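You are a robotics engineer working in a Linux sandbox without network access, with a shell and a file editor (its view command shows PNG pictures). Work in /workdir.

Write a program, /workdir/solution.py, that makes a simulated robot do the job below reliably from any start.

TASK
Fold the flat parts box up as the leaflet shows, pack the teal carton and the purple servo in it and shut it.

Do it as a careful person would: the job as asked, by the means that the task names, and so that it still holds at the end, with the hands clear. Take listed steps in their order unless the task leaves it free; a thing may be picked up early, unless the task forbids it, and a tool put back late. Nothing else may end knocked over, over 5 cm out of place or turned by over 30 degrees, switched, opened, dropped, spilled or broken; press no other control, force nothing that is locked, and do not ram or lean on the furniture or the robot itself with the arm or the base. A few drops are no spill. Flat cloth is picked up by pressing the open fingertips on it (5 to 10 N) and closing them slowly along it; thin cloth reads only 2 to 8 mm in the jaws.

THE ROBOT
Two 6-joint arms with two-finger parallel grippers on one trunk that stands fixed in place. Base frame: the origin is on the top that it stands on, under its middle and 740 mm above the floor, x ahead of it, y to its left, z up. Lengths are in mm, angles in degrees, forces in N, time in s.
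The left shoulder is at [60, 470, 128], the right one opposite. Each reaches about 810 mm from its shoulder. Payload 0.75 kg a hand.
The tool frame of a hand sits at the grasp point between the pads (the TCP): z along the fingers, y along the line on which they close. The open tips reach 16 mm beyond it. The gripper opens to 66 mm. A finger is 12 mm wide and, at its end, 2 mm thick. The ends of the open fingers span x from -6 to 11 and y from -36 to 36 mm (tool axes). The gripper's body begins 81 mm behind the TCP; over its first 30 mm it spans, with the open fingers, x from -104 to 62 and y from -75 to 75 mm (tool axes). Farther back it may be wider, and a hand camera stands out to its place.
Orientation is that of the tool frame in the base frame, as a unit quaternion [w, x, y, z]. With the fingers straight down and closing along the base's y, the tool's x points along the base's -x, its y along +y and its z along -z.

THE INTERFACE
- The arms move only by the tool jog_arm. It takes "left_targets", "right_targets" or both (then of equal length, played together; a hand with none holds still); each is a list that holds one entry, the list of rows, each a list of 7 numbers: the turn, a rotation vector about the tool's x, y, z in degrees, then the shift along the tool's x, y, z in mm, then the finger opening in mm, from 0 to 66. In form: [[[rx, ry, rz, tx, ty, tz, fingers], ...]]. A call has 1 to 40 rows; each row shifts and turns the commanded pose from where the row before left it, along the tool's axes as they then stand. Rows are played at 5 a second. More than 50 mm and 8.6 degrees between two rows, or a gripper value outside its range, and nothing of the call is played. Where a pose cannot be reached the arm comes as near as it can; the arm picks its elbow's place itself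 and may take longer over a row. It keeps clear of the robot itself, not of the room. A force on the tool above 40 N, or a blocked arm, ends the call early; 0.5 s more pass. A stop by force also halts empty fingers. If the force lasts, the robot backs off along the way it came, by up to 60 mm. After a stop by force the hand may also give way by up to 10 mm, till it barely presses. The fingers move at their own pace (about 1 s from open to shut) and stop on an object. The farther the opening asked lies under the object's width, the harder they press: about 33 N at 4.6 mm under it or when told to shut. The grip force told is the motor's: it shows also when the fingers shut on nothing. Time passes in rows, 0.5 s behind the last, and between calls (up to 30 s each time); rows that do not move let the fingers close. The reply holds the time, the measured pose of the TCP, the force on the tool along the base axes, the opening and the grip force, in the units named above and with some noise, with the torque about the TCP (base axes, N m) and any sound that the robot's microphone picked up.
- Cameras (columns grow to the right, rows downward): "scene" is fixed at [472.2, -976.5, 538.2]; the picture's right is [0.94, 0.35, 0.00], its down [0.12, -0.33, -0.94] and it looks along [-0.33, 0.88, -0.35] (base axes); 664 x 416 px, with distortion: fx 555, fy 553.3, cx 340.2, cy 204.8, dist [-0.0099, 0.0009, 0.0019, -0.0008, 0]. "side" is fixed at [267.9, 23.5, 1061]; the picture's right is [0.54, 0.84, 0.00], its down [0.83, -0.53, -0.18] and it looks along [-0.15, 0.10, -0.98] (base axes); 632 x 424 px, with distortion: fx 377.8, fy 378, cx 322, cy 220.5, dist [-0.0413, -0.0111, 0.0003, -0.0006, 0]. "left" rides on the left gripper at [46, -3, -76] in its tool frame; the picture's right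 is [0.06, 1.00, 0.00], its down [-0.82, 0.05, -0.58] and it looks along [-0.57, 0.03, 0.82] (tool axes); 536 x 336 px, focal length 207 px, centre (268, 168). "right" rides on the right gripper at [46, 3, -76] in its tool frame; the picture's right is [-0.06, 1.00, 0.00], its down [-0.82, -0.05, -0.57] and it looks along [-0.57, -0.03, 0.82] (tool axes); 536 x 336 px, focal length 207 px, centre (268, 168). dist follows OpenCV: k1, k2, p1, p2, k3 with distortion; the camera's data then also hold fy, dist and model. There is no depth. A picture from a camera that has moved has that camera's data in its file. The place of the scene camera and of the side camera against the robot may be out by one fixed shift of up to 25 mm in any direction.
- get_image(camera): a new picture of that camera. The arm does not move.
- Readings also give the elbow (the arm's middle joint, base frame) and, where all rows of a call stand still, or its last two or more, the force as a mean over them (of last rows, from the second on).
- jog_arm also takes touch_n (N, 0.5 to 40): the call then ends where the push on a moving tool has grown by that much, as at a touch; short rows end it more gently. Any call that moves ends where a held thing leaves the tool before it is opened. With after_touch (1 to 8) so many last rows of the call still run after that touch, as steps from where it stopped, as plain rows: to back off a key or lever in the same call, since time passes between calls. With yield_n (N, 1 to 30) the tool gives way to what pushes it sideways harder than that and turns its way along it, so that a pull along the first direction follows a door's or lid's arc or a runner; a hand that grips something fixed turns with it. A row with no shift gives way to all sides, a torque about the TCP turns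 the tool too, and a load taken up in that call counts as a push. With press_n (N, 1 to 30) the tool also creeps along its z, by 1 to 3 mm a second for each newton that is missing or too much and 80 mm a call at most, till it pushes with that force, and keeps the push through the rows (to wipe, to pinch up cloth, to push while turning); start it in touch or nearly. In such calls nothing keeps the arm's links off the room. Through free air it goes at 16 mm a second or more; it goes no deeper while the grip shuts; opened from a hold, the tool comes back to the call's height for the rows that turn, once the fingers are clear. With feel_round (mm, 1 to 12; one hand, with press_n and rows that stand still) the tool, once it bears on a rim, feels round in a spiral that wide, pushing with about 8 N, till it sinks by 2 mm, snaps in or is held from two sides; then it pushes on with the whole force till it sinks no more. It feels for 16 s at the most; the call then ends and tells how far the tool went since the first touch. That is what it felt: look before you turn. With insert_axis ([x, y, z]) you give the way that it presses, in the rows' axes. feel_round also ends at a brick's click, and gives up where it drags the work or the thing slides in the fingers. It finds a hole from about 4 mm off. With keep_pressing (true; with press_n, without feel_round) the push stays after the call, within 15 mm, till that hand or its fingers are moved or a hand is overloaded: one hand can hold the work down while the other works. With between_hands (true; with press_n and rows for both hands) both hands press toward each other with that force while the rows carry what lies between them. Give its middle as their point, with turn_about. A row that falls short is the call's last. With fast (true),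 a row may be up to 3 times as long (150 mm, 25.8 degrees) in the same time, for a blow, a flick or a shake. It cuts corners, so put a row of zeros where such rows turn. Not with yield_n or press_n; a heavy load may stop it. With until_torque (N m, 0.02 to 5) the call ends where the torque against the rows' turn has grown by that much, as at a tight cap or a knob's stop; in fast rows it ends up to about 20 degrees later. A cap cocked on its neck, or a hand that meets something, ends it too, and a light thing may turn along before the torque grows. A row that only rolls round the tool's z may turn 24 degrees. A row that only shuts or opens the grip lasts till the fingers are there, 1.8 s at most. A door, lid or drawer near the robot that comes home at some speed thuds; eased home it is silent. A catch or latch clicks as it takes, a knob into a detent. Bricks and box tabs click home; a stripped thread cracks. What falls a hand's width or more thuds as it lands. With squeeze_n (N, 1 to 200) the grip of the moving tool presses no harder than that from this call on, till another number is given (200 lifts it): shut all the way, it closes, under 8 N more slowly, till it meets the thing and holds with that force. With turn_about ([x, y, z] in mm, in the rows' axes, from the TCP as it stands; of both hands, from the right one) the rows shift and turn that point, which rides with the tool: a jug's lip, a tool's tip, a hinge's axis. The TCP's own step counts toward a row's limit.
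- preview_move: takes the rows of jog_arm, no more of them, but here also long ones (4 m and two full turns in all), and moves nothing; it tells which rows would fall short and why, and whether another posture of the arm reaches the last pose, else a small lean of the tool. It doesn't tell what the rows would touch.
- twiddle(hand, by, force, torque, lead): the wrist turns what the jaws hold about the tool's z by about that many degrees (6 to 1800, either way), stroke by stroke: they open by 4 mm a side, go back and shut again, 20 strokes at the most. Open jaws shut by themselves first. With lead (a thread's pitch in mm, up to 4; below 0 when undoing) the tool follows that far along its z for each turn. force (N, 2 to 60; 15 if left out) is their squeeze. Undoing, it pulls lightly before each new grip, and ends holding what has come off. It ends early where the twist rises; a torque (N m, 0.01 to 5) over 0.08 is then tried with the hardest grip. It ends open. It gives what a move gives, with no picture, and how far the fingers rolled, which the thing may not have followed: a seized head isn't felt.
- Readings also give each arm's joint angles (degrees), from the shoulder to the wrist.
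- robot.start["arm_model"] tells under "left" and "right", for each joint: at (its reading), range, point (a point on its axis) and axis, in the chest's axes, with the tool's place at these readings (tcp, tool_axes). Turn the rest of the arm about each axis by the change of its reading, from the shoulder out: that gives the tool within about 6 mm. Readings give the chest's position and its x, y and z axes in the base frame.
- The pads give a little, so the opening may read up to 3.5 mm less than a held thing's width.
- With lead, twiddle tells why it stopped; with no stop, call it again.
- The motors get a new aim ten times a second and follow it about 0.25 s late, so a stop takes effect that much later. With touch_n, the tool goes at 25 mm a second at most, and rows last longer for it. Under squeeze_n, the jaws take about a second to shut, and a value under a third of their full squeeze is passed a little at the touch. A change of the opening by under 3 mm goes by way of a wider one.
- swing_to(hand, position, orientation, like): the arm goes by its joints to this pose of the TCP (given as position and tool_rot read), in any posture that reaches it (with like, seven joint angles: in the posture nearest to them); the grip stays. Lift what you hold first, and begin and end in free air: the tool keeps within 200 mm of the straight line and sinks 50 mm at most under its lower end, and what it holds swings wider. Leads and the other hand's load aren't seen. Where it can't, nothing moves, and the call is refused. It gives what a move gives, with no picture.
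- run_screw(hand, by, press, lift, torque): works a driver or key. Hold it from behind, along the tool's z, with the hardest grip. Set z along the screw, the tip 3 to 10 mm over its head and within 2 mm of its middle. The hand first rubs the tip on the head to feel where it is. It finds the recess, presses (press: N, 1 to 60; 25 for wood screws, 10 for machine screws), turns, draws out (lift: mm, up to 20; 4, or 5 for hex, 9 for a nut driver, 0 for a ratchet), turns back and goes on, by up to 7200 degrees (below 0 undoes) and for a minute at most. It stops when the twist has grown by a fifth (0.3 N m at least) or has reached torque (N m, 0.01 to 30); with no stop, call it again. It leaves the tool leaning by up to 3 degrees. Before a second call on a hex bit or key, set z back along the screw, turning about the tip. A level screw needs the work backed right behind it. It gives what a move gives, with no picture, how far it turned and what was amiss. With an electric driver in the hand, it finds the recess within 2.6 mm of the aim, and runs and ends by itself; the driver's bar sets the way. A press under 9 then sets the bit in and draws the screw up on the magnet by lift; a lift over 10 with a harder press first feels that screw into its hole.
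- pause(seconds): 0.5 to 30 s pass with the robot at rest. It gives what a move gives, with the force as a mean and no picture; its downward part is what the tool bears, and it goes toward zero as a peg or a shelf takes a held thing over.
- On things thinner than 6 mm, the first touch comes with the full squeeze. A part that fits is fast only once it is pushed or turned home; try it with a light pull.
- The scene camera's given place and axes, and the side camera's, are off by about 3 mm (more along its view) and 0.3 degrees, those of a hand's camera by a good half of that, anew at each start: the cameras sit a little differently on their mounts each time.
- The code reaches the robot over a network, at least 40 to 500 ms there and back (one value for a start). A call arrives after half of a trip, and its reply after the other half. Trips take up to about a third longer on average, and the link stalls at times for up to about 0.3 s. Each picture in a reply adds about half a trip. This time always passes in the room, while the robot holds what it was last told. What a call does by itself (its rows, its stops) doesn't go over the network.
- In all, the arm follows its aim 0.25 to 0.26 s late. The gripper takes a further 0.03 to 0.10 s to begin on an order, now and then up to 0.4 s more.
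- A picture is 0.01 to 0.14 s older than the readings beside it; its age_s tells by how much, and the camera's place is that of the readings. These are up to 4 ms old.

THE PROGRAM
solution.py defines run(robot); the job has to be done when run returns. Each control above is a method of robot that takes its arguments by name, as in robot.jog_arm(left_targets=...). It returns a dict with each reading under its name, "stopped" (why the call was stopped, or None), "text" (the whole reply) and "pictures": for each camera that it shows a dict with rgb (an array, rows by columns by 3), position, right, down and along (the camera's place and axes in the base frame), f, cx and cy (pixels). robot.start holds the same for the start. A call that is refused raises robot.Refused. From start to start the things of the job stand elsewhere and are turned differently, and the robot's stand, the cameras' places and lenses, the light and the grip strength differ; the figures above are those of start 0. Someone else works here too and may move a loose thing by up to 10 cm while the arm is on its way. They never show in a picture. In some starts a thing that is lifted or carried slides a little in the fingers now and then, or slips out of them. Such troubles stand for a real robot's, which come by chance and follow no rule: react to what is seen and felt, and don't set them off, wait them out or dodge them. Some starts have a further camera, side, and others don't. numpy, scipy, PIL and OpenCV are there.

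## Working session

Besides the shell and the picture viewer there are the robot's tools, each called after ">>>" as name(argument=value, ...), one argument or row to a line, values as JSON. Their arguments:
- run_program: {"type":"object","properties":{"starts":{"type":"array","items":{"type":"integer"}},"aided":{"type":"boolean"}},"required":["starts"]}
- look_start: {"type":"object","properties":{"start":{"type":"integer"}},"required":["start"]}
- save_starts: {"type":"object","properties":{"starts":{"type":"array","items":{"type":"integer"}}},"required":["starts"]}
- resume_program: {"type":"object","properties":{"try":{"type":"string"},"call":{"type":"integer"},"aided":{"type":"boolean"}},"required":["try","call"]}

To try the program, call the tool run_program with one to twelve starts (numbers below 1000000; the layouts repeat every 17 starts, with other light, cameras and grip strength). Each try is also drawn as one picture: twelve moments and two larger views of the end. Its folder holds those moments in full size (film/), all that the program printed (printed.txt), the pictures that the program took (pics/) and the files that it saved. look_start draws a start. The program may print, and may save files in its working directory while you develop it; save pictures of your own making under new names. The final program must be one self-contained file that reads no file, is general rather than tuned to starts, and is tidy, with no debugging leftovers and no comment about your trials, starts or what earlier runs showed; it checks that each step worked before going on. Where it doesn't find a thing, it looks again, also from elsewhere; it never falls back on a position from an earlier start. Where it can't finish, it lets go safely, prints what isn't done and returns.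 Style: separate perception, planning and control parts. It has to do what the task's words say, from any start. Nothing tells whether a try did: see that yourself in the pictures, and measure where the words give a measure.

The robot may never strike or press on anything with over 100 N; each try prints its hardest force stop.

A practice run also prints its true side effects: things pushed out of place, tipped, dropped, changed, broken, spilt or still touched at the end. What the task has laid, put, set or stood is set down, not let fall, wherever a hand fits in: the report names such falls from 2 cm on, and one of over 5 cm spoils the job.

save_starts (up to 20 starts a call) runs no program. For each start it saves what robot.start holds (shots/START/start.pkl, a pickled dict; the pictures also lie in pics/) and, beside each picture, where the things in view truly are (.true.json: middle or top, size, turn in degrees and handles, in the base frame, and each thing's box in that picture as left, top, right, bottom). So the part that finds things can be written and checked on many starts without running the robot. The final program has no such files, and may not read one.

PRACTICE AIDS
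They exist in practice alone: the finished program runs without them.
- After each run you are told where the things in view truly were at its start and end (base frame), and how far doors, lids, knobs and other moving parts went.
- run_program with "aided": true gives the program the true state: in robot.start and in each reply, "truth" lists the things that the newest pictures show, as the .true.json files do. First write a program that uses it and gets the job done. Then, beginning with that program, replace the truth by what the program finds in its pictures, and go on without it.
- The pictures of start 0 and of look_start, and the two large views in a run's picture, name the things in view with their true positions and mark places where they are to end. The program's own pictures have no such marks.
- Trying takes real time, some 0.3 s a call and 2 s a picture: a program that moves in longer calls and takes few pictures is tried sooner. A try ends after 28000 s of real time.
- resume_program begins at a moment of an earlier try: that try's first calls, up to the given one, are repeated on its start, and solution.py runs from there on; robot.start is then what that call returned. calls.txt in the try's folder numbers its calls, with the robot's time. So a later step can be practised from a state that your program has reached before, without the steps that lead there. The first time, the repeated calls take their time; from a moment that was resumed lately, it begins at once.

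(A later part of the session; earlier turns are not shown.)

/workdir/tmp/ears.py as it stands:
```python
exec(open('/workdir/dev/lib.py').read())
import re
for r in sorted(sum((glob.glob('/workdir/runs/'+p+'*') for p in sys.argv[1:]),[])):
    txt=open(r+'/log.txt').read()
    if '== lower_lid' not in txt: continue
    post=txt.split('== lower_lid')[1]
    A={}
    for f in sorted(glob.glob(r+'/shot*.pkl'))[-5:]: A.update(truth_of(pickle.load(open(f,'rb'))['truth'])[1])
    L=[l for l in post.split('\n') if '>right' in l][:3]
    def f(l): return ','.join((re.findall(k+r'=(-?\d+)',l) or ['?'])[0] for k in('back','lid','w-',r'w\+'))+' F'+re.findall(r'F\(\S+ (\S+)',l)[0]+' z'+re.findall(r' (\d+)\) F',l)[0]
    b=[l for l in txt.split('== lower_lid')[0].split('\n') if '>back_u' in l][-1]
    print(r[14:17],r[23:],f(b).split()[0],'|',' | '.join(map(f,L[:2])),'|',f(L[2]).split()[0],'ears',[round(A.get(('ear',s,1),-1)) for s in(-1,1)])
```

>>> run_program(
  starts=[145,146,147,148,149,150,151,152],
  aided=true,
)

```text
start 145: the program ran to its end; ended at 983 s after 639 calls; force stops 4, the hardest at 49 N; side effects: none; picture: runs/095_start145/film.png
truly, at the start (base frame, mm): flat parts box middle [96.0, -183.0, 2.0], turned 155.0 degrees; teal carton middle [53.0, 169.0, 8.0], turned -158.0 degrees; flat parts box inside top [95.0, -184.0, 3.0], turned 155.0 degrees; purple servo middle [104.0, 89.0, 10.0], turned 180.0 degrees; box leaflet middle [444.0, -191.0, 133.0], turned -86.0 degrees; white basket middle [325.0, 215.0, 30.0], turned -90.0 degrees; red t-shirt middle [337.0, 197.0, 40.0]; flat parts box left side middle [205.0, -234.0, 2.0], turned to -0.0 degrees (shut 90.0, open 0.0); flat parts box left back ear middle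 [158.0, -331.0, 2.0], turned to 0.0 degrees (shut 90.0, open 0.0); flat parts box left front ear middle [250.0, -137.0, 2.0], turned to -0.0 degrees (shut 90.0, open 0.0); flat parts box left lid wing middle [101.0, -428.0, 2.0], turned to 0.0 degrees (shut 90.0, open 0.0); flat parts box back wall middle [48.0, -283.0, 2.0], turned to -0.0 degrees (shut 90.0, open 0.0); flat parts box front wall middle [143.0, -82.0, 2.0], turned to -0.0 degrees (shut 90.0, open 0.0); flat parts box wall top middle [157.0, -53.0, 2.0], turned to -0.0 degrees (shut 90.0, open 0.0); flat parts box lid middle [3.0, -378.0, 2.0], turned to -0.0 degrees (shut 90.0, open 0.0); flat parts box inner wall middle [170.0, -24.0, 2.0], turned to -0.0 degrees (shut 90.0, open 0.0)
truly, at the end (base frame, mm): flat parts box middle [155.0, -9.0, 2.0], turned 178.0 degrees; teal carton middle [126.0, 0.0, 11.0], turned -4.0 degrees; flat parts box inside top [155.0, -11.0, 3.0], turned 178.0 degrees; purple servo middle [199.0, 3.0, 13.0], turned 179.0 degrees; flat parts box wall top middle [158.0, 69.0, 60.0], turned to 82.1 degrees (shut 90.0, open 0.0); flat parts box lid flap middle [158.0, 61.0, 35.0], turned to 87.7 degrees (shut 90.0, open 0.0); flat parts box front wall middle [158.0, 73.0, 31.0], turned to 89.6 degrees (shut 90.0, open 0.0); flat parts box inner wall middle [158.0, 65.0, 32.0], turned to 97.2 degrees (shut 90.0, open 0.0); flat parts box left front ear middle [220.0, 67.0, 31.0], turned to 89.6 degrees (shut 90.0, open 0.0); flat parts box lid middle [155.0, -16.0, 60.0], turned to 92.1 degrees (shut 90.0, open 0.0); flat parts box right lid wing middle [72.0, -10.0, 37.0], turned to 99.9 degrees (shut 90.0, open 0.0); flat parts box right side middle [63.0, -6.0, 31.0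], turned to 89.7 degrees (shut 90.0, open 0.0); flat parts box left lid wing middle [238.0, -16.0, 37.0], turned to 99.6 degrees (shut 90.0, open 0.0); flat parts box left side middle [247.0, -13.0, 31.0], turned to 89.7 degrees (shut 90.0, open 0.0); flat parts box back wall middle [152.0, -92.0, 31.0], turned to 87.9 degrees (shut 90.0, open 0.0); flat parts box right back ear middle [90.0, -85.0, 31.0], turned to 89.5 degrees (shut 90.0, open 0.0)
truly, parts that move: flat parts box left side turns from 90 (shut) to 0 (open) degrees: -0 at the start, -0 to 148.4 on the way, 89.7 at the end; flat parts box left back ear turns from 90 (shut) to 0 (open) degrees: 0 at the start, -27.8 to 154.1 on the way, 89.7 at the end; flat parts box left front ear turns from 90 (shut) to 0 (open) degrees: -0 at the start, -27.7 to 148.9 on the way, 89.6 at the end; flat parts box left lid wing turns from 90 (shut) to 0 (open) degrees: 0 at the start, -0.1 to 170.2 on the way, 99.6 at the end; flat parts box back wall turns from 90 (shut) to 0 (open) degrees: -0 at the start, -3.3 to 90.5 on the way, 87.9 at the end; flat parts box front wall turns from 90 (shut) to 0 (open) degrees: -0 at the start, -0.2 to 91.1 on the way, 89.6 at the end; flat parts box wall top turns from 90 (shut) to 0 (open) degrees: -0 at the start, -0 to 97 on the way, 82.1 at the end; flat parts box lid turns from 90 (shut) to 0 (open) degrees: -0 at the start, -0.9 to 97.5 on the way, 92.1 at the end

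start 146: the program ran to its end; ended at 805 s after 540 calls; force stops 1, the hardest at 45 N; side effects: none; picture: runs/095_start146/film.png
truly, at the start (base frame, mm): flat parts box middle [100.0, -156.0, 2.0], turned -177.0 degrees; teal carton middle [80.0, 210.0, 8.0], turned -31.0 degrees; flat parts box inside top [100.0, -157.0, 3.0], turned -177.0 degrees; purple servo middle [123.0, 84.0, 10.0], turned -149.0 degrees; red t-shirt middle [337.0, 247.0, 40.0]; box leaflet middle [481.0, -187.0, 133.0], turned -102.0 degrees; white basket middle [325.0, 265.0, 30.0], turned -90.0 degrees; flat parts box left side middle [221.0, -150.0, 2.0], turned to 0.0 degrees (shut 90.0, open 0.0); flat parts box left back ear middle [225.0, -258.0, 2.0], turned to 0.0 degrees (shut 90.0, open 0.0); flat parts box left front ear middle [216.0, -43.0, 2.0], turned to -0.0 degrees (shut 90.0, open 0.0); flat parts box left lid wing middle [219.0, -370.0, 2.0], turned to 0.0 degrees (shut 90.0, open 0.0); flat parts box back wall middle [105.0, -266.0, 2.0], turned to -0.0 degrees (shut 90.0, open 0.0); flat parts box front wall middle [95.0, -45.0, 2.0], turned to -0.0 degrees (shut 90.0, open 0.0); flat parts box wall top middle [94.0, -12.0, 2.0], turned to -0.0 degrees (shut 90.0, open 0.0); flat parts box inner wall middle [92.0, 19.0, 2.0], turned to -0.0 degrees (shut 90.0, open 0.0); flat parts box lid middle [110.0, -372.0, 2.0], turned to 0.0 degrees (shut 90.0, open 0.0)
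truly, at the end (base frame, mm): flat parts box middle [178.0, 0.0, 2.0], turned 178.0 degrees; teal carton middle [147.0, 17.0, 11.0], turned -4.0 degrees; flat parts box inside top [178.0, -2.0, 3.0], turned 178.0 degrees; purple servo middle [226.0, 11.0, 13.0], turned 0.0 degrees; flat parts box wall top middle [181.0, 78.0, 60.0], turned to 81.9 degrees (shut 90.0, open 0.0); flat parts box lid flap middle [181.0, 70.0, 35.0], turned to 87.8 degrees (shut 90.0, open 0.0); flat parts box front wall middle [181.0, 81.0, 31.0], turned to 89.6 degrees (shut 90.0, open 0.0); flat parts box inner wall middle [181.0, 74.0, 32.0], turned to 97.3 degrees (shut 90.0, open 0.0); flat parts box right front ear middle [119.0, 80.0, 31.0], turned to 89.6 degrees (shut 90.0, open 0.0); flat parts box left front ear middle [242.0, 76.0, 30.0], turned to 89.6 degrees (shut 90.0, open 0.0); flat parts box lid middle [178.0, -8.0, 60.0], turned to 92.0 degrees (shut 90.0, open 0.0); flat parts box back wall middle [175.0, -83.0, 31.0], turned to 87.9 degrees (shut 90.0, open 0.0); flat parts box right back ear middle [113.0, -77.0, 31.0], turned to 89.5 degrees (shut 90.0, open 0.0); flat parts box left back ear middle [237.0, -81.0, 30.0], turned to 89.5 degrees (shut 90.0, open 0.0); flat parts box right lid wing middle [95.0, -1.0, 38.0], turned to 101.2 degrees (shut 90.0, open 0.0); flat parts box left lid wing middle [262.0, -7.0, 37.0], turned to 97.7 degrees (shut 90.0, open 0.0)
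truly, parts that move: flat parts box left side turns from 90 (shut) to 0 (open) degrees: 0 at the start, 0 to 161.8 on the way, 91.2 at the end; flat parts box left back ear turns from 90 (shut) to 0 (open) degrees: 0 at the start, -78.9 to 165.8 on the way, 89.5 at the end; flat parts box left front ear turns from 90 (shut) to 0 (open) degrees: -0 at the start, -78.9 to 154.3 on the way, 89.6 at the end; flat parts box left lid wing turns from 90 (shut) to 0 (open) degrees: 0 at the start, 0 to 171.9 on the way, 97.7 at the end; flat parts box back wall turns from 90 (shut) to 0 (open) degrees: -0 at the start, -3.1 to 90.5 on the way, 87.9 at the end; flat parts box front wall turns from 90 (shut) to 0 (open) degrees: -0 at the start, -0.2 to 90.5 on the way, 89.6 at the end; flat parts box wall top turns from 90 (shut) to 0 (open) degrees: -0 at the start, -0 to 97.3 on the way, 81.9 at the end; flat parts box inner wall turns from 90 (shut) to 0 (open) degrees: -0 at the start, -0 to 108.2 on the way, 97.3 at the end

start 147: the program ran to its end; ended at 750 s after 431 calls; force stops 14, the hardest at 50 N; side effects: post box right side is still touched; picture: runs/095_start147/film.png
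truly, at the start (base frame, mm): flat parts box middle [43.0, -183.0, 2.0], turned 154.0 degrees; teal carton middle [48.0, 259.0, 8.0], turned -149.0 degrees; flat parts box inside top [42.0, -184.0, 3.0], turned 154.0 degrees; purple servo middle [77.0, 79.0, 10.0], turned 63.0 degrees; flat parts box left front ear middle [199.0, -139.0, 2.0], turned to -0.0 degrees (shut 90.0, open 0.0); flat parts box inner wall middle [120.0, -26.0, 2.0], turned to -0.0 degrees (shut 90.0, open 0.0); red t-shirt middle [287.0, 197.0, 40.0]; flat parts box wall top middle [106.0, -54.0, 2.0], turned to -0.0 degrees (shut 90.0, open 0.0); box leaflet middle [411.0, -232.0, 133.0], turned -102.0 degrees; flat parts box front wall middle [92.0, -83.0, 2.0], turned to -0.0 degrees (shut 90.0, open 0.0); white basket middle [275.0, 215.0, 30.0], turned -90.0 degrees; flat parts box left side middle [151.0, -236.0, 2.0], turned to -0.0 degrees (shut 90.0, open 0.0); folded blue t-shirt middle [270.0, -728.0, 31.0], turned -89.0 degrees; folded blue t-shirt middle [278.0, -723.0, 10.0], turned -91.0 degrees; flat parts box left back ear middle [104.0, -332.0, 2.0], turned to 0.0 degrees (shut 90.0, open 0.0); flat parts box right front ear middle [-17.0, -33.0, 2.0], turned to -0.0 degrees (shut 90.0, open 0.0)
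truly, at the end (base frame, mm): flat parts box middle [160.0, -145.0, 2.0], turned 172.0 degrees; teal carton middle [48.0, 259.0, 8.0], turned -149.0 degrees; flat parts box inside top [160.0, -147.0, 3.0], turned 172.0 degrees; purple servo middle [21.0, 178.0, 10.0], turned -85.0 degrees; flat parts box right side middle [70.0, -133.0, 31.0], turned to 90.5 degrees (shut 90.0, open 0.0); flat parts box right back ear middle [88.0, -217.0, 30.0], turned to 85.4 degrees (shut 90.0, open 0.0); flat parts box inner wall middle [177.0, -27.0, 68.0], turned to 4.7 degrees (shut 90.0, open 0.0); flat parts box wall top middle [178.0, -18.0, 38.0], turned to 67.8 degrees (shut 90.0, open 0.0); flat parts box right front ear middle [110.0, -58.0, 30.0], turned to 86.5 degrees (shut 90.0, open 0.0); flat parts box front wall middle [175.0, -41.0, 18.0], turned to 34.3 degrees (shut 90.0, open 0.0); flat parts box back wall middle [145.0, -255.0, 2.0], turned to -0.0 degrees (shut 90.0, open 0.0); flat parts box left front ear middle [232.0, -75.0, 30.0], turned to 87.8 degrees (shut 90.0, open 0.0); flat parts box left back ear middle [211.0, -230.0, 30.0], turned to 93.6 degrees (shut 90.0, open 0.0); flat parts box left side middle [250.0, -158.0, 31.0], turned to 91.4 degrees (shut 90.0, open 0.0); flat parts box right lid wing middle [21.0, -348.0, 2.0], turned to 0.0 degrees (shut 90.0, open 0.0); flat parts box lid middle [130.0, -360.0, 2.0], turned to 0.0 degrees (shut 90.0, open 0.0)
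truly, parts that move: flat parts box left front ear turns from 90 (shut) to 0 (open) degrees: -0 at the start, -78.9 to 156.5 on the way, 87.8 at the end; flat parts box inner wall turns from 90 (shut) to 0 (open) degrees: -0 at the start, -0 to 16.1 on the way, 4.7 at the end; flat parts box wall top turns from 90 (shut) to 0 (open) degrees: -0 at the start, -0 to 118.4 on the way, 67.8 at the end; flat parts box front wall turns from 90 (shut) to 0 (open) degrees: -0 at the start, -0 to 90.4 on the way, 34.3 at the end; flat parts box left side turns from 90 (shut) to 0 (open) degrees: -0 at the start, -0 to 161.3 on the way, 91.4 at the end; flat parts box left back ear turns from 90 (shut) to 0 (open) degrees: 0 at the start, -78.9 to 167.7 on the way, 93.6 at the end; flat parts box right front ear turns from 90 (shut) to 0 (open) degrees: -0 at the start, -26.2 to 143.3 on the way, 86.5 at the end; flat parts box left lid wing turns from 90 (shut) to 0 (open) degrees: 0 at the start, 0 to 0.3 on the way, 0.3 at the end

start 148: the program ran to its end; ended at 851 s after 575 calls; force stops 2, the hardest at 45 N; side effects: none; picture: runs/095_start148/film.png
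truly, at the start (base frame, mm): flat parts box middle [150.0, -128.0, 2.0], turned 172.0 degrees; teal carton middle [18.0, 239.0, 8.0], turned 15.0 degrees; flat parts box inside top [150.0, -130.0, 3.0], turned 172.0 degrees; purple servo middle [119.0, 213.0, 10.0], turned -28.0 degrees; flat parts box left front ear middle [285.0, -39.0, 2.0], turned to -0.0 degrees (shut 90.0, open 0.0); flat parts box left side middle [270.0, -146.0, 2.0], turned to 0.0 degrees (shut 90.0, open 0.0); box leaflet middle [475.0, -232.0, 133.0], turned -89.0 degrees; red t-shirt middle [337.0, 247.0, 40.0]; flat parts box front wall middle [167.0, -19.0, 2.0], turned to -0.0 degrees (shut 90.0, open 0.0); flat parts box left back ear middle [254.0, -252.0, 2.0], turned to 0.0 degrees (shut 90.0, open 0.0); flat parts box wall top middle [171.0, 13.0, 2.0], turned to -0.0 degrees (shut 90.0, open 0.0); white basket middle [325.0, 265.0, 30.0], turned -90.0 degrees; flat parts box inner wall middle [176.0, 45.0, 2.0], turned to -0.0 degrees (shut 90.0, open 0.0); flat parts box back wall middle [134.0, -238.0, 2.0], turned to -0.0 degrees (shut 90.0, open 0.0); flat parts box left lid wing middle [227.0, -362.0, 2.0], turned to 0.0 degrees (shut 90.0, open 0.0); flat parts box right front ear middle [47.0, -4.0, 2.0], turned to -0.0 degrees (shut 90.0, open 0.0)
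truly, at the end (base frame, mm): flat parts box middle [150.0, 5.0, 2.0], turned -177.0 degrees; teal carton middle [117.0, 17.0, 11.0], turned -179.0 degrees; flat parts box inside top [150.0, 3.0, 3.0], turned -177.0 degrees; purple servo middle [193.0, 23.0, 13.0], turned 4.0 degrees; flat parts box wall top middle [146.0, 83.0, 60.0], turned to 80.9 degrees (shut 90.0, open 0.0); flat parts box front wall middle [146.0, 87.0, 31.0], turned to 89.6 degrees (shut 90.0, open 0.0); flat parts box inner wall middle [146.0, 79.0, 32.0], turned to 98.3 degrees (shut 90.0, open 0.0); flat parts box lid flap middle [146.0, 75.0, 32.0], turned to 86.6 degrees (shut 90.0, open 0.0); flat parts box right front ear middle [84.0, 80.0, 31.0], turned to 89.6 degrees (shut 90.0, open 0.0); flat parts box left front ear middle [208.0, 86.0, 30.0], turned to 89.6 degrees (shut 90.0, open 0.0); flat parts box lid middle [151.0, -2.0, 58.0], turned to 93.3 degrees (shut 90.0, open 0.0); flat parts box back wall middle [154.0, -78.0, 31.0], turned to 87.9 degrees (shut 90.0, open 0.0); flat parts box left back ear middle [216.0, -70.0, 30.0], turned to 89.5 degrees (shut 90.0, open 0.0); flat parts box right back ear middle [92.0, -77.0, 31.0], turned to 89.7 degrees (shut 90.0, open 0.0); flat parts box right lid wing middle [67.0, -4.0, 36.0], turned to 98.1 degrees (shut 90.0, open 0.0); flat parts box left lid wing middle [235.0, 5.0, 36.0], turned to 96.9 degrees (shut 90.0, open 0.0)
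truly, parts that move: flat parts box left front ear turns from 90 (shut) to 0 (open) degrees: -0 at the start, -75.8 to 152.9 on the way, 89.6 at the end; flat parts box left side turns from 90 (shut) to 0 (open) degrees: 0 at the start, 0 to 160.3 on the way, 90.5 at the end; flat parts box front wall turns from 90 (shut) to 0 (open) degrees: -0 at the start, -0 to 90.8 on the way, 89.6 at the end; flat parts box left back ear turns from 90 (shut) to 0 (open) degrees: 0 at the start, -75.7 to 155.5 on the way, 89.5 at the end; flat parts box wall top turns from 90 (shut) to 0 (open) degrees: -0 at the start, -0 to 97.2 on the way, 80.9 at the end; flat parts box inner wall turns from 90 (shut) to 0 (open) degrees: -0 at the start, -0 to 108.9 on the way, 98.3 at the end; flat parts box back wall turns from 90 (shut) to 0 (open) degrees: -0 at the start, -3.1 to 90.5 on the way, 87.9 at the end; flat parts box left lid wing turns from 90 (shut) to 0 (open) degrees: 0 at the start, 0 to 166 on the way, 96.9 at the end

start 149: the program ran to its end; ended at 930 s after 611 calls; force stops 3, the hardest at 44 N; side effects: none; picture: runs/095_start149/film.png
truly, at the start (base frame, mm): flat parts box middle [115.0, -226.0, 2.0], turned 172.0 degrees; teal carton middle [33.0, 198.0, 8.0], turned 1.0 degrees; flat parts box inside top [114.0, -228.0, 3.0], turned 172.0 degrees; purple servo middle [134.0, 230.0, 10.0], turned -148.0 degrees; box leaflet middle [423.0, -190.0, 133.0], turned -92.0 degrees; flat parts box left back ear middle [219.0, -350.0, 2.0], turned to 0.0 degrees (shut 90.0, open 0.0); flat parts box left lid wing middle [193.0, -459.0, 2.0], turned to 0.0 degrees (shut 90.0, open 0.0); red t-shirt middle [337.0, 247.0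, 40.0]; flat parts box left side middle [234.0, -243.0, 2.0], turned to 0.0 degrees (shut 90.0, open 0.0); white basket middle [325.0, 265.0, 30.0], turned -90.0 degrees; flat parts box back wall middle [100.0, -336.0, 2.0], turned to -0.0 degrees (shut 90.0, open 0.0); folded blue t-shirt middle [320.0, -678.0, 31.0], turned -89.0 degrees; flat parts box lid middle [85.0, -441.0, 2.0], turned to 0.0 degrees (shut 90.0, open 0.0); folded blue t-shirt middle [328.0, -673.0, 10.0], turned -91.0 degrees; flat parts box left front ear middle [249.0, -136.0, 2.0], turned to -0.0 degrees (shut 90.0, open 0.0); flat parts box lid flap middle [71.0, -541.0, 2.0], turned to 0.0 degrees (shut 90.0, open 0.0)
truly, at the end (base frame, mm): flat parts box middle [192.0, 5.0, 2.0], turned 175.0 degrees; teal carton middle [161.0, 18.0, 11.0], turned 175.0 degrees; flat parts box inside top [192.0, 3.0, 3.0], turned 175.0 degrees; purple servo middle [233.0, 19.0, 13.0], turned 0.0 degrees; flat parts box wall top middle [199.0, 83.0, 60.0], turned to 83.6 degrees (shut 90.0, open 0.0); flat parts box front wall middle [199.0, 86.0, 31.0], turned to 89.6 degrees (shut 90.0, open 0.0); flat parts box inner wall middle [199.0, 79.0, 32.0], turned to 95.7 degrees (shut 90.0, open 0.0); flat parts box lid flap middle [198.0, 75.0, 30.0], turned to 85.8 degrees (shut 90.0, open 0.0); flat parts box left front ear middle [260.0, 77.0, 30.0], turned to 89.6 degrees (shut 90.0, open 0.0); flat parts box right front ear middle [137.0, 89.0, 30.0], turned to 89.6 degrees (shut 90.0, open 0.0); flat parts box lid middle [191.0, -2.0, 57.0], turned to 94.0 degrees (shut 90.0, open 0.0); flat parts box back wall middle [184.0, -77.0, 31.0], turned to 88.0 degrees (shut 90.0, open 0.0); flat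 parts box right back ear middle [123.0, -68.0, 30.0], turned to 89.5 degrees (shut 90.0, open 0.0); flat parts box left back ear middle [246.0, -79.0, 30.0], turned to 89.5 degrees (shut 90.0, open 0.0); red t-shirt middle [337.0, 247.0, 40.0]; flat parts box left lid wing middle [274.0, -7.0, 35.0], turned to 99.5 degrees (shut 90.0, open 0.0)
truly, parts that move: flat parts box left back ear turns from 90 (shut) to 0 (open) degrees: 0 at the start, -78.9 to 161.6 on the way, 89.5 at the end; flat parts box left lid wing turns from 90 (shut) to 0 (open) degrees: 0 at the start, 0 to 170.7 on the way, 99.5 at the end; flat parts box left side turns from 90 (shut) to 0 (open) degrees: 0 at the start, 0 to 162.1 on the way, 91.1 at the end; flat parts box back wall turns from 90 (shut) to 0 (open) degrees: -0 at the start, -3.2 to 90.6 on the way, 88 at the end; flat parts box lid turns from 90 (shut) to 0 (open) degrees: 0 at the start, -1.1 to 94 on the way, 94 at the end; flat parts box left front ear turns from 90 (shut) to 0 (open) degrees: -0 at the start, -78.9 to 160 on the way, 89.6 at the end; flat parts box lid flap turns from 90 (shut) to 0 (open) degrees: 0 at the start, -30.2 to 124.7 on the way, 85.8 at the end; flat parts box front wall turns from 90 (shut) to 0 (open) degrees: -0 at the start, -0 to 90.5 on the way, 89.6 at the end

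start 150: the program ran to its end; ended at 1012 s after 539 calls; force stops 1, the hardest at 40 N; side effects: none; picture: runs/095_start150/film.png
truly, at the start (base frame, mm): flat parts box middle [39.0, 161.0, 2.0], turned -5.0 degrees; teal carton middle [147.0, -150.0, 8.0], turned -164.0 degrees; flat parts box inside top [39.0, 163.0, 3.0], turned -5.0 degrees; purple servo middle [22.0, -170.0, 10.0], turned 24.0 degrees; flat parts box right lid wing middle [166.0, 371.0, 2.0], turned to 0.0 degrees (shut 90.0, open 0.0); flat parts box right back ear middle [168.0, 258.0, 2.0], turned to 0.0 degrees (shut 90.0, open 0.0); flat parts box lid middle [57.0, 376.0, 2.0], turned to 0.0 degrees (shut 90.0, open 0.0); flat parts box right side middle [159.0, 151.0, 2.0], turned to -0.0 degrees (shut 90.0, open 0.0); flat parts box back wall middle [48.0, 271.0, 2.0], turned to -0.0 degrees (shut 90.0, open 0.0)
truly, at the end (base frame, mm): flat parts box middle [187.0, -12.0, 2.0], turned 4.0 degrees; teal carton middle [154.0, -35.0, 11.0], turned -176.0 degrees; flat parts box inside top [187.0, -10.0, 3.0], turned 4.0 degrees; purple servo middle [239.0, -19.0, 13.0], turned -85.0 degrees; flat parts box wall top middle [193.0, -90.0, 60.0], turned to 81.6 degrees (shut 90.0, open 0.0); flat parts box lid flap middle [192.0, -82.0, 37.0], turned to 88.4 degrees (shut 90.0, open 0.0); flat parts box front wall middle [193.0, -93.0, 31.0], turned to 89.6 degrees (shut 90.0, open 0.0); flat parts box inner wall middle [192.0, -86.0, 32.0], turned to 97.6 degrees (shut 90.0, open 0.0); flat parts box left front ear middle [131.0, -95.0, 31.0], turned to 89.6 degrees (shut 90.0, open 0.0); flat parts box right front ear middle [254.0, -85.0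, 30.0], turned to 89.6 degrees (shut 90.0, open 0.0); flat parts box lid middle [186.0, -5.0, 61.0], turned to 91.3 degrees (shut 90.0, open 0.0); flat parts box back wall middle [181.0, 71.0, 31.0], turned to 87.8 degrees (shut 90.0, open 0.0); flat parts box left back ear middle [119.0, 62.0, 31.0], turned to 89.5 degrees (shut 90.0, open 0.0); flat parts box right back ear middle [242.0, 71.0, 30.0], turned to 89.5 degrees (shut 90.0, open 0.0); flat parts box right lid wing middle [269.0, -2.0, 39.0], turned to 101.1 degrees (shut 90.0, open 0.0); flat parts box left lid wing middle [102.0, -15.0, 38.0], turned to 94.7 degrees (shut 90.0, open 0.0)
truly, parts that move: flat parts box right lid wing turns from 90 (shut) to 0 (open) degrees: 0 at the start, -0.6 to 170.4 on the way, 101.1 at the end; flat parts box right back ear turns from 90 (shut) to 0 (open) degrees: 0 at the start, -76.5 to 159.6 on the way, 89.5 at the end; flat parts box lid turns from 90 (shut) to 0 (open) degrees: 0 at the start, -1.1 to 91.3 on the way, 91.3 at the end; flat parts box right side turns from 90 (shut) to 0 (open) degrees: -0 at the start, -0 to 160.5 on the way, 91.2 at the end; flat parts box back wall turns from 90 (shut) to 0 (open) degrees: -0 at the start, -3.5 to 90.6 on the way, 87.8 at the end; flat parts box right front ear turns from 90 (shut) to 0 (open) degrees: -0 at the start, -76.6 to 156.3 on the way, 89.6 at the end; flat parts box left back ear turns from 90 (shut) to 0 (open) degrees: 0 at the start, -60.6 to 165.5 on the way, 89.5 at the end; flat parts box front wall turns from 90 (shut) to 0 (open) degrees: -0 at the start, -0 to 90.7 on the way, 89.6 at the end

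start 151: the program ran to its end; ended at 767 s after 518 calls; force stops 2, the hardest at 49 N; side effects: none; picture: runs/095_start151/film.png
truly, at the start (base frame, mm): flat parts box middle [136.0, -226.0, 2.0], turned 178.0 degrees; teal carton middle [132.0, 76.0, 8.0], turned 170.0 degrees; flat parts box inside top [136.0, -227.0, 3.0], turned 178.0 degrees; purple servo middle [107.0, 202.0, 10.0], turned 166.0 degrees; flat parts box left front ear middle [260.0, -122.0, 2.0], turned to -0.0 degrees (shut 90.0, open 0.0); flat parts box inner wall middle [141.0, -51.0, 2.0], turned to -0.0 degrees (shut 90.0, open 0.0); flat parts box wall top middle [140.0, -83.0, 2.0], turned to -0.0 degrees (shut 90.0, open 0.0); flat parts box front wall middle [139.0, -115.0, 2.0], turned to -0.0 degrees (shut 90.0, open 0.0); box leaflet middle [421.0, -307.0, 133.0], turned -88.0 degrees; red t-shirt middle [337.0, 247.0, 40.0]; flat parts box left side middle [257.0, -229.0, 2.0], turned to 0.0 degrees (shut 90.0, open 0.0); white basket middle [325.0, 265.0, 30.0], turned -90.0 degrees; flat parts box left back ear middle [253.0, -337.0, 2.0], turned to 0.0 degrees (shut 90.0, open 0.0); flat parts box right front ear middle [19.0, -114.0, 2.0], turned to -0.0 degrees (shut 90.0, open 0.0); flat parts box back wall middle [132.0, -336.0, 2.0], turned to -0.0 degrees (shut 90.0, open 0.0); flat parts box left lid wing middle [238.0, -449.0, 2.0], turned to 0.0 degrees (shut 90.0, open 0.0)
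truly, at the end (base frame, mm): flat parts box middle [146.0, -11.0, 2.0], turned -179.0 degrees; teal carton middle [113.0, 1.0, 11.0], turned 179.0 degrees; flat parts box inside top [146.0, -13.0, 3.0], turned -179.0 degrees; purple servo middle [187.0, -3.0, 13.0], turned -179.0 degrees; flat parts box wall top middle [145.0, 67.0, 60.0], turned to 82.1 degrees (shut 90.0, open 0.0); flat parts box front wall middle [145.0, 70.0, 31.0], turned to 89.6 degrees (shut 90.0, open 0.0); flat parts box inner wall middle [145.0, 63.0, 32.0], turned to 97.1 degrees (shut 90.0, open 0.0); flat parts box lid flap middle [145.0, 59.0, 31.0], turned to 86.3 degrees (shut 90.0, open 0.0); flat parts box left front ear middle [206.0, 68.0, 30.0], turned to 89.6 degrees (shut 90.0, open 0.0); flat parts box right front ear middle [83.0, 66.0, 31.0], turned to 89.6 degrees (shut 90.0, open 0.0); flat parts box lid middle [146.0, -18.0, 57.0], turned to 93.5 degrees (shut 90.0, open 0.0); flat parts box back wall middle [147.0, -94.0, 31.0], turned to 88.0 degrees (shut 90.0, open 0.0); flat parts box right back ear middle [85.0, -91.0, 31.0], turned to 89.7 degrees (shut 90.0, open 0.0); flat parts box left back ear middle [209.0, -89.0, 30.0], turned to 90.0 degrees (shut 90.0, open 0.0); flat parts box left lid wing middle [230.0, -14.0, 35.0], turned to 97.9 degrees (shut 90.0, open 0.0); flat parts box right lid wing middle [63.0, -17.0, 35.0], turned to 100.7 degrees (shut 90.0, open 0.0)
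truly, parts that move: flat parts box left front ear turns from 90 (shut) to 0 (open) degrees: -0 at the start, -72.2 to 159.5 on the way, 89.6 at the end; flat parts box inner wall turns from 90 (shut) to 0 (open) degrees: -0 at the start, -0 to 108.9 on the way, 97.1 at the end; flat parts box wall top turns from 90 (shut) to 0 (open) degrees: -0 at the start, -0 to 97.8 on the way, 82.1 at the end; flat parts box front wall turns from 90 (shut) to 0 (open) degrees: -0 at the start, -0.1 to 90.5 on the way, 89.6 at the end; flat parts box left side turns from 90 (shut) to 0 (open) degrees: 0 at the start, 0 to 159.1 on the way, 91.1 at the end; flat parts box left back ear turns from 90 (shut) to 0 (open) degrees: 0 at the start, -72.1 to 172 on the way, 90 at the end; flat parts box right front ear turns from 90 (shut) to 0 (open) degrees: -0 at the start, -71.3 to 153.5 on the way, 89.6 at the end; flat parts box back wall turns from 90 (shut) to 0 (open) degrees: -0 at the start, -3.3 to 90.6 on the way, 88 at the end

start 152: the program ran to its end; ended at 906 s after 500 calls; force stops 2, the hardest at 53 N; side effects: none; picture: runs/095_start152/film.png
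truly, at the start (base frame, mm): flat parts box middle [117.0, -163.0, 2.0], turned -179.0 degrees; teal carton middle [146.0, 144.0, 8.0], turned -62.0 degrees; flat parts box inside top [117.0, -165.0, 3.0], turned -179.0 degrees; purple servo middle [2.0, 213.0, 10.0], turned 125.0 degrees; flat parts box left front ear middle [236.0, -55.0, 2.0], turned to -0.0 degrees (shut 90.0, open 0.0); flat parts box left side middle [238.0, -162.0, 2.0], turned to 0.0 degrees (shut 90.0, open 0.0); box leaflet middle [458.0, -215.0, 133.0], turned -110.0 degrees; red t-shirt middle [337.0, 247.0, 40.0]; flat parts box front wall middle [116.0, -53.0, 2.0], turned to -0.0 degrees (shut 90.0, open 0.0); flat parts box left back ear middle [239.0, -270.0, 2.0], turned to 0.0 degrees (shut 90.0, open 0.0); flat parts box wall top middle [116.0, -20.0, 2.0], turned to -0.0 degrees (shut 90.0, open 0.0); flat parts box inner wall middle [115.0, 12.0, 2.0], turned to -0.0 degrees (shut 90.0, open 0.0); white basket middle [325.0, 265.0, 30.0], turned -90.0 degrees; flat parts box back wall middle [118.0, -274.0, 2.0], turned to -0.0 degrees (shut 90.0, open 0.0); flat parts box right front ear middle [-5.0, -57.0, 2.0], turned to -0.0 degrees (shut 90.0, open 0.0); flat parts box right side middle [-4.0, -165.0, 2.0], turned to -0.0 degrees (shut 90.0, open 0.0)
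truly, at the end (base frame, mm): flat parts box middle [148.0, 24.0, 2.0], turned 178.0 degrees; teal carton middle [115.0, 37.0, 11.0], turned -3.0 degrees; flat parts box inside top [148.0, 22.0, 3.0], turned 178.0 degrees; purple servo middle [191.0, 44.0, 13.0], turned 174.0 degrees; flat parts box wall top middle [150.0, 102.0, 60.0], turned to 81.4 degrees (shut 90.0, open 0.0); flat parts box lid flap middle [150.0, 94.0, 34.0], turned to 87.5 degrees (shut 90.0, open 0.0); flat parts box front wall middle [150.0, 106.0, 31.0], turned to 89.6 degrees (shut 90.0, open 0.0); flat parts box inner wall middle [150.0, 99.0, 32.0], turned to 97.8 degrees (shut 90.0, open 0.0); flat parts box left front ear middle [212.0, 101.0, 30.0], turned to 89.6 degrees (shut 90.0, open 0.0); flat parts box lid middle [148.0, 17.0, 59.0], turned to 92.3 degrees (shut 90.0, open 0.0); flat parts box right front ear middle [88.0, 104.0, 31.0], turned to 89.6 degrees (shut 90.0, open 0.0); flat parts box left lid wing middle [231.0, 18.0, 37.0], turned to 99.2 degrees (shut 90.0, open 0.0); flat parts box left side middle [239.0, 21.0, 31.0], turned to 91.2 degrees (shut 90.0, open 0.0); flat parts box right lid wing middle [65.0, 23.0, 37.0], turned to 101.7 degrees (shut 90.0, open 0.0); flat parts box right side middle [56.0, 27.0, 31.0], turned to 89.7 degrees (shut 90.0, open 0.0); flat parts box back wall middle [145.0, -59.0, 31.0], turned to 87.9 degrees (shut 90.0, open 0.0)
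truly, parts that move: flat parts box left front ear turns from 90 (shut) to 0 (open) degrees: -0 at the start, -78.9 to 154 on the way, 89.6 at the end; flat parts box left side turns from 90 (shut) to 0 (open) degrees: 0 at the start, 0 to 161.7 on the way, 91.2 at the end; flat parts box front wall turns from 90 (shut) to 0 (open) degrees: -0 at the start, -0.1 to 91 on the way, 89.6 at the end; flat parts box left back ear turns from 90 (shut) to 0 (open) degrees: 0 at the start, -78.9 to 158.2 on the way, 89.5 at the end; flat parts box wall top turns from 90 (shut) to 0 (open) degrees: -0 at the start, -0 to 97.5 on the way, 81.4 at the end; flat parts box inner wall turns from 90 (shut) to 0 (open) degrees: -0 at the start, -0 to 109 on the way, 97.8 at the end; flat parts box back wall turns from 90 (shut) to 0 (open) degrees: -0 at the start, -2.6 to 90.4 on the way, 87.9 at the end; flat parts box right front ear turns from 90 (shut) to 0 (open) degrees: -0 at the start, -20.2 to 152.3 on the way, 89.6 at the end
```

```bash
cd /workdir && cp -r src tmp/src_095; dev/O 095; python3 tmp/ears.py 095 | head -40
```

```text
095_start145 t0 t7 t46 t381 t419 t487 t530 t547 t594 t641 t688 t801 t861 t909 t931 t962 t981
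095_start146 t0 t7 t45 t235 t269 t335 t375 t391 t437 t481 t527 t634 t690 t738 t760 t786 t804
095_start147 t0 t7 t48 t337 t380 t496 t549 t567
UNFINISHED the tabs of the inner wall are not home
095_start148 t0 t7 t12 t246 t282 t342 t384 t399 t444 t490 t534 t663 t735 t782 t803 t831 t850
095_start149 t0 t7 t12 t236 t270 t335 t376 t391 t446 t490 t535 t753 t813 t860 t884 t911 t929
095_start150 t0 t7 t20 t295 t338 t417 t469 t489 t550 t604 t658 t786 t861 t921 t950 t985 t1009
095_start151 t0 t7 t37 t193 t230 t292 t333 t349 t393 t438 t485 t594 t649 t697 t720 t748 t766
095_start152 t0 t7 t17 t218 t261 t333 t383 t401 t460 t511 t562 t693 t762 t817 t845 t880 t903
095 145 40,53,100,101 | 75,53,100,100 F9 z64 | 90,69,100,100 F-5 z64 | 85,68,100,100 ears [89, 90]
095 146 43,42,98,102 | 76,53,?,102 F8 z58 | 90,59,?,102 F-1 z59 | 90,61,?,102 ears [90, 90]
095 148 42,40,97,99 | 68,53,97,99 F7 z60 | 90,66,97,99 F15 z62 | 87,57,97,99 ears [90, 90]
095 149 40,49,100,97 | 81,55,?,97 F7 z61 | 90,68,?,97 F-2 z63 | 88,65,?,97 ears [90, 90]
095 150 38,42,95,102 | 78,54,95,? F6 z60 | 91,66,95,? F-2 z62 | 89,62,95,102 ears [90, 90]
095 151 45,44,98,101 | 76,51,98,101 F9 z59 | 90,50,98,? F1 z59 | 88,54,98,101 ears [90, 90]
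095 152 36,45,100,102 | 77,54,?,102 F9 z62 | 90,69,?,102 F-2 z63 | 85,61,100,102 ears [90, 89]
```

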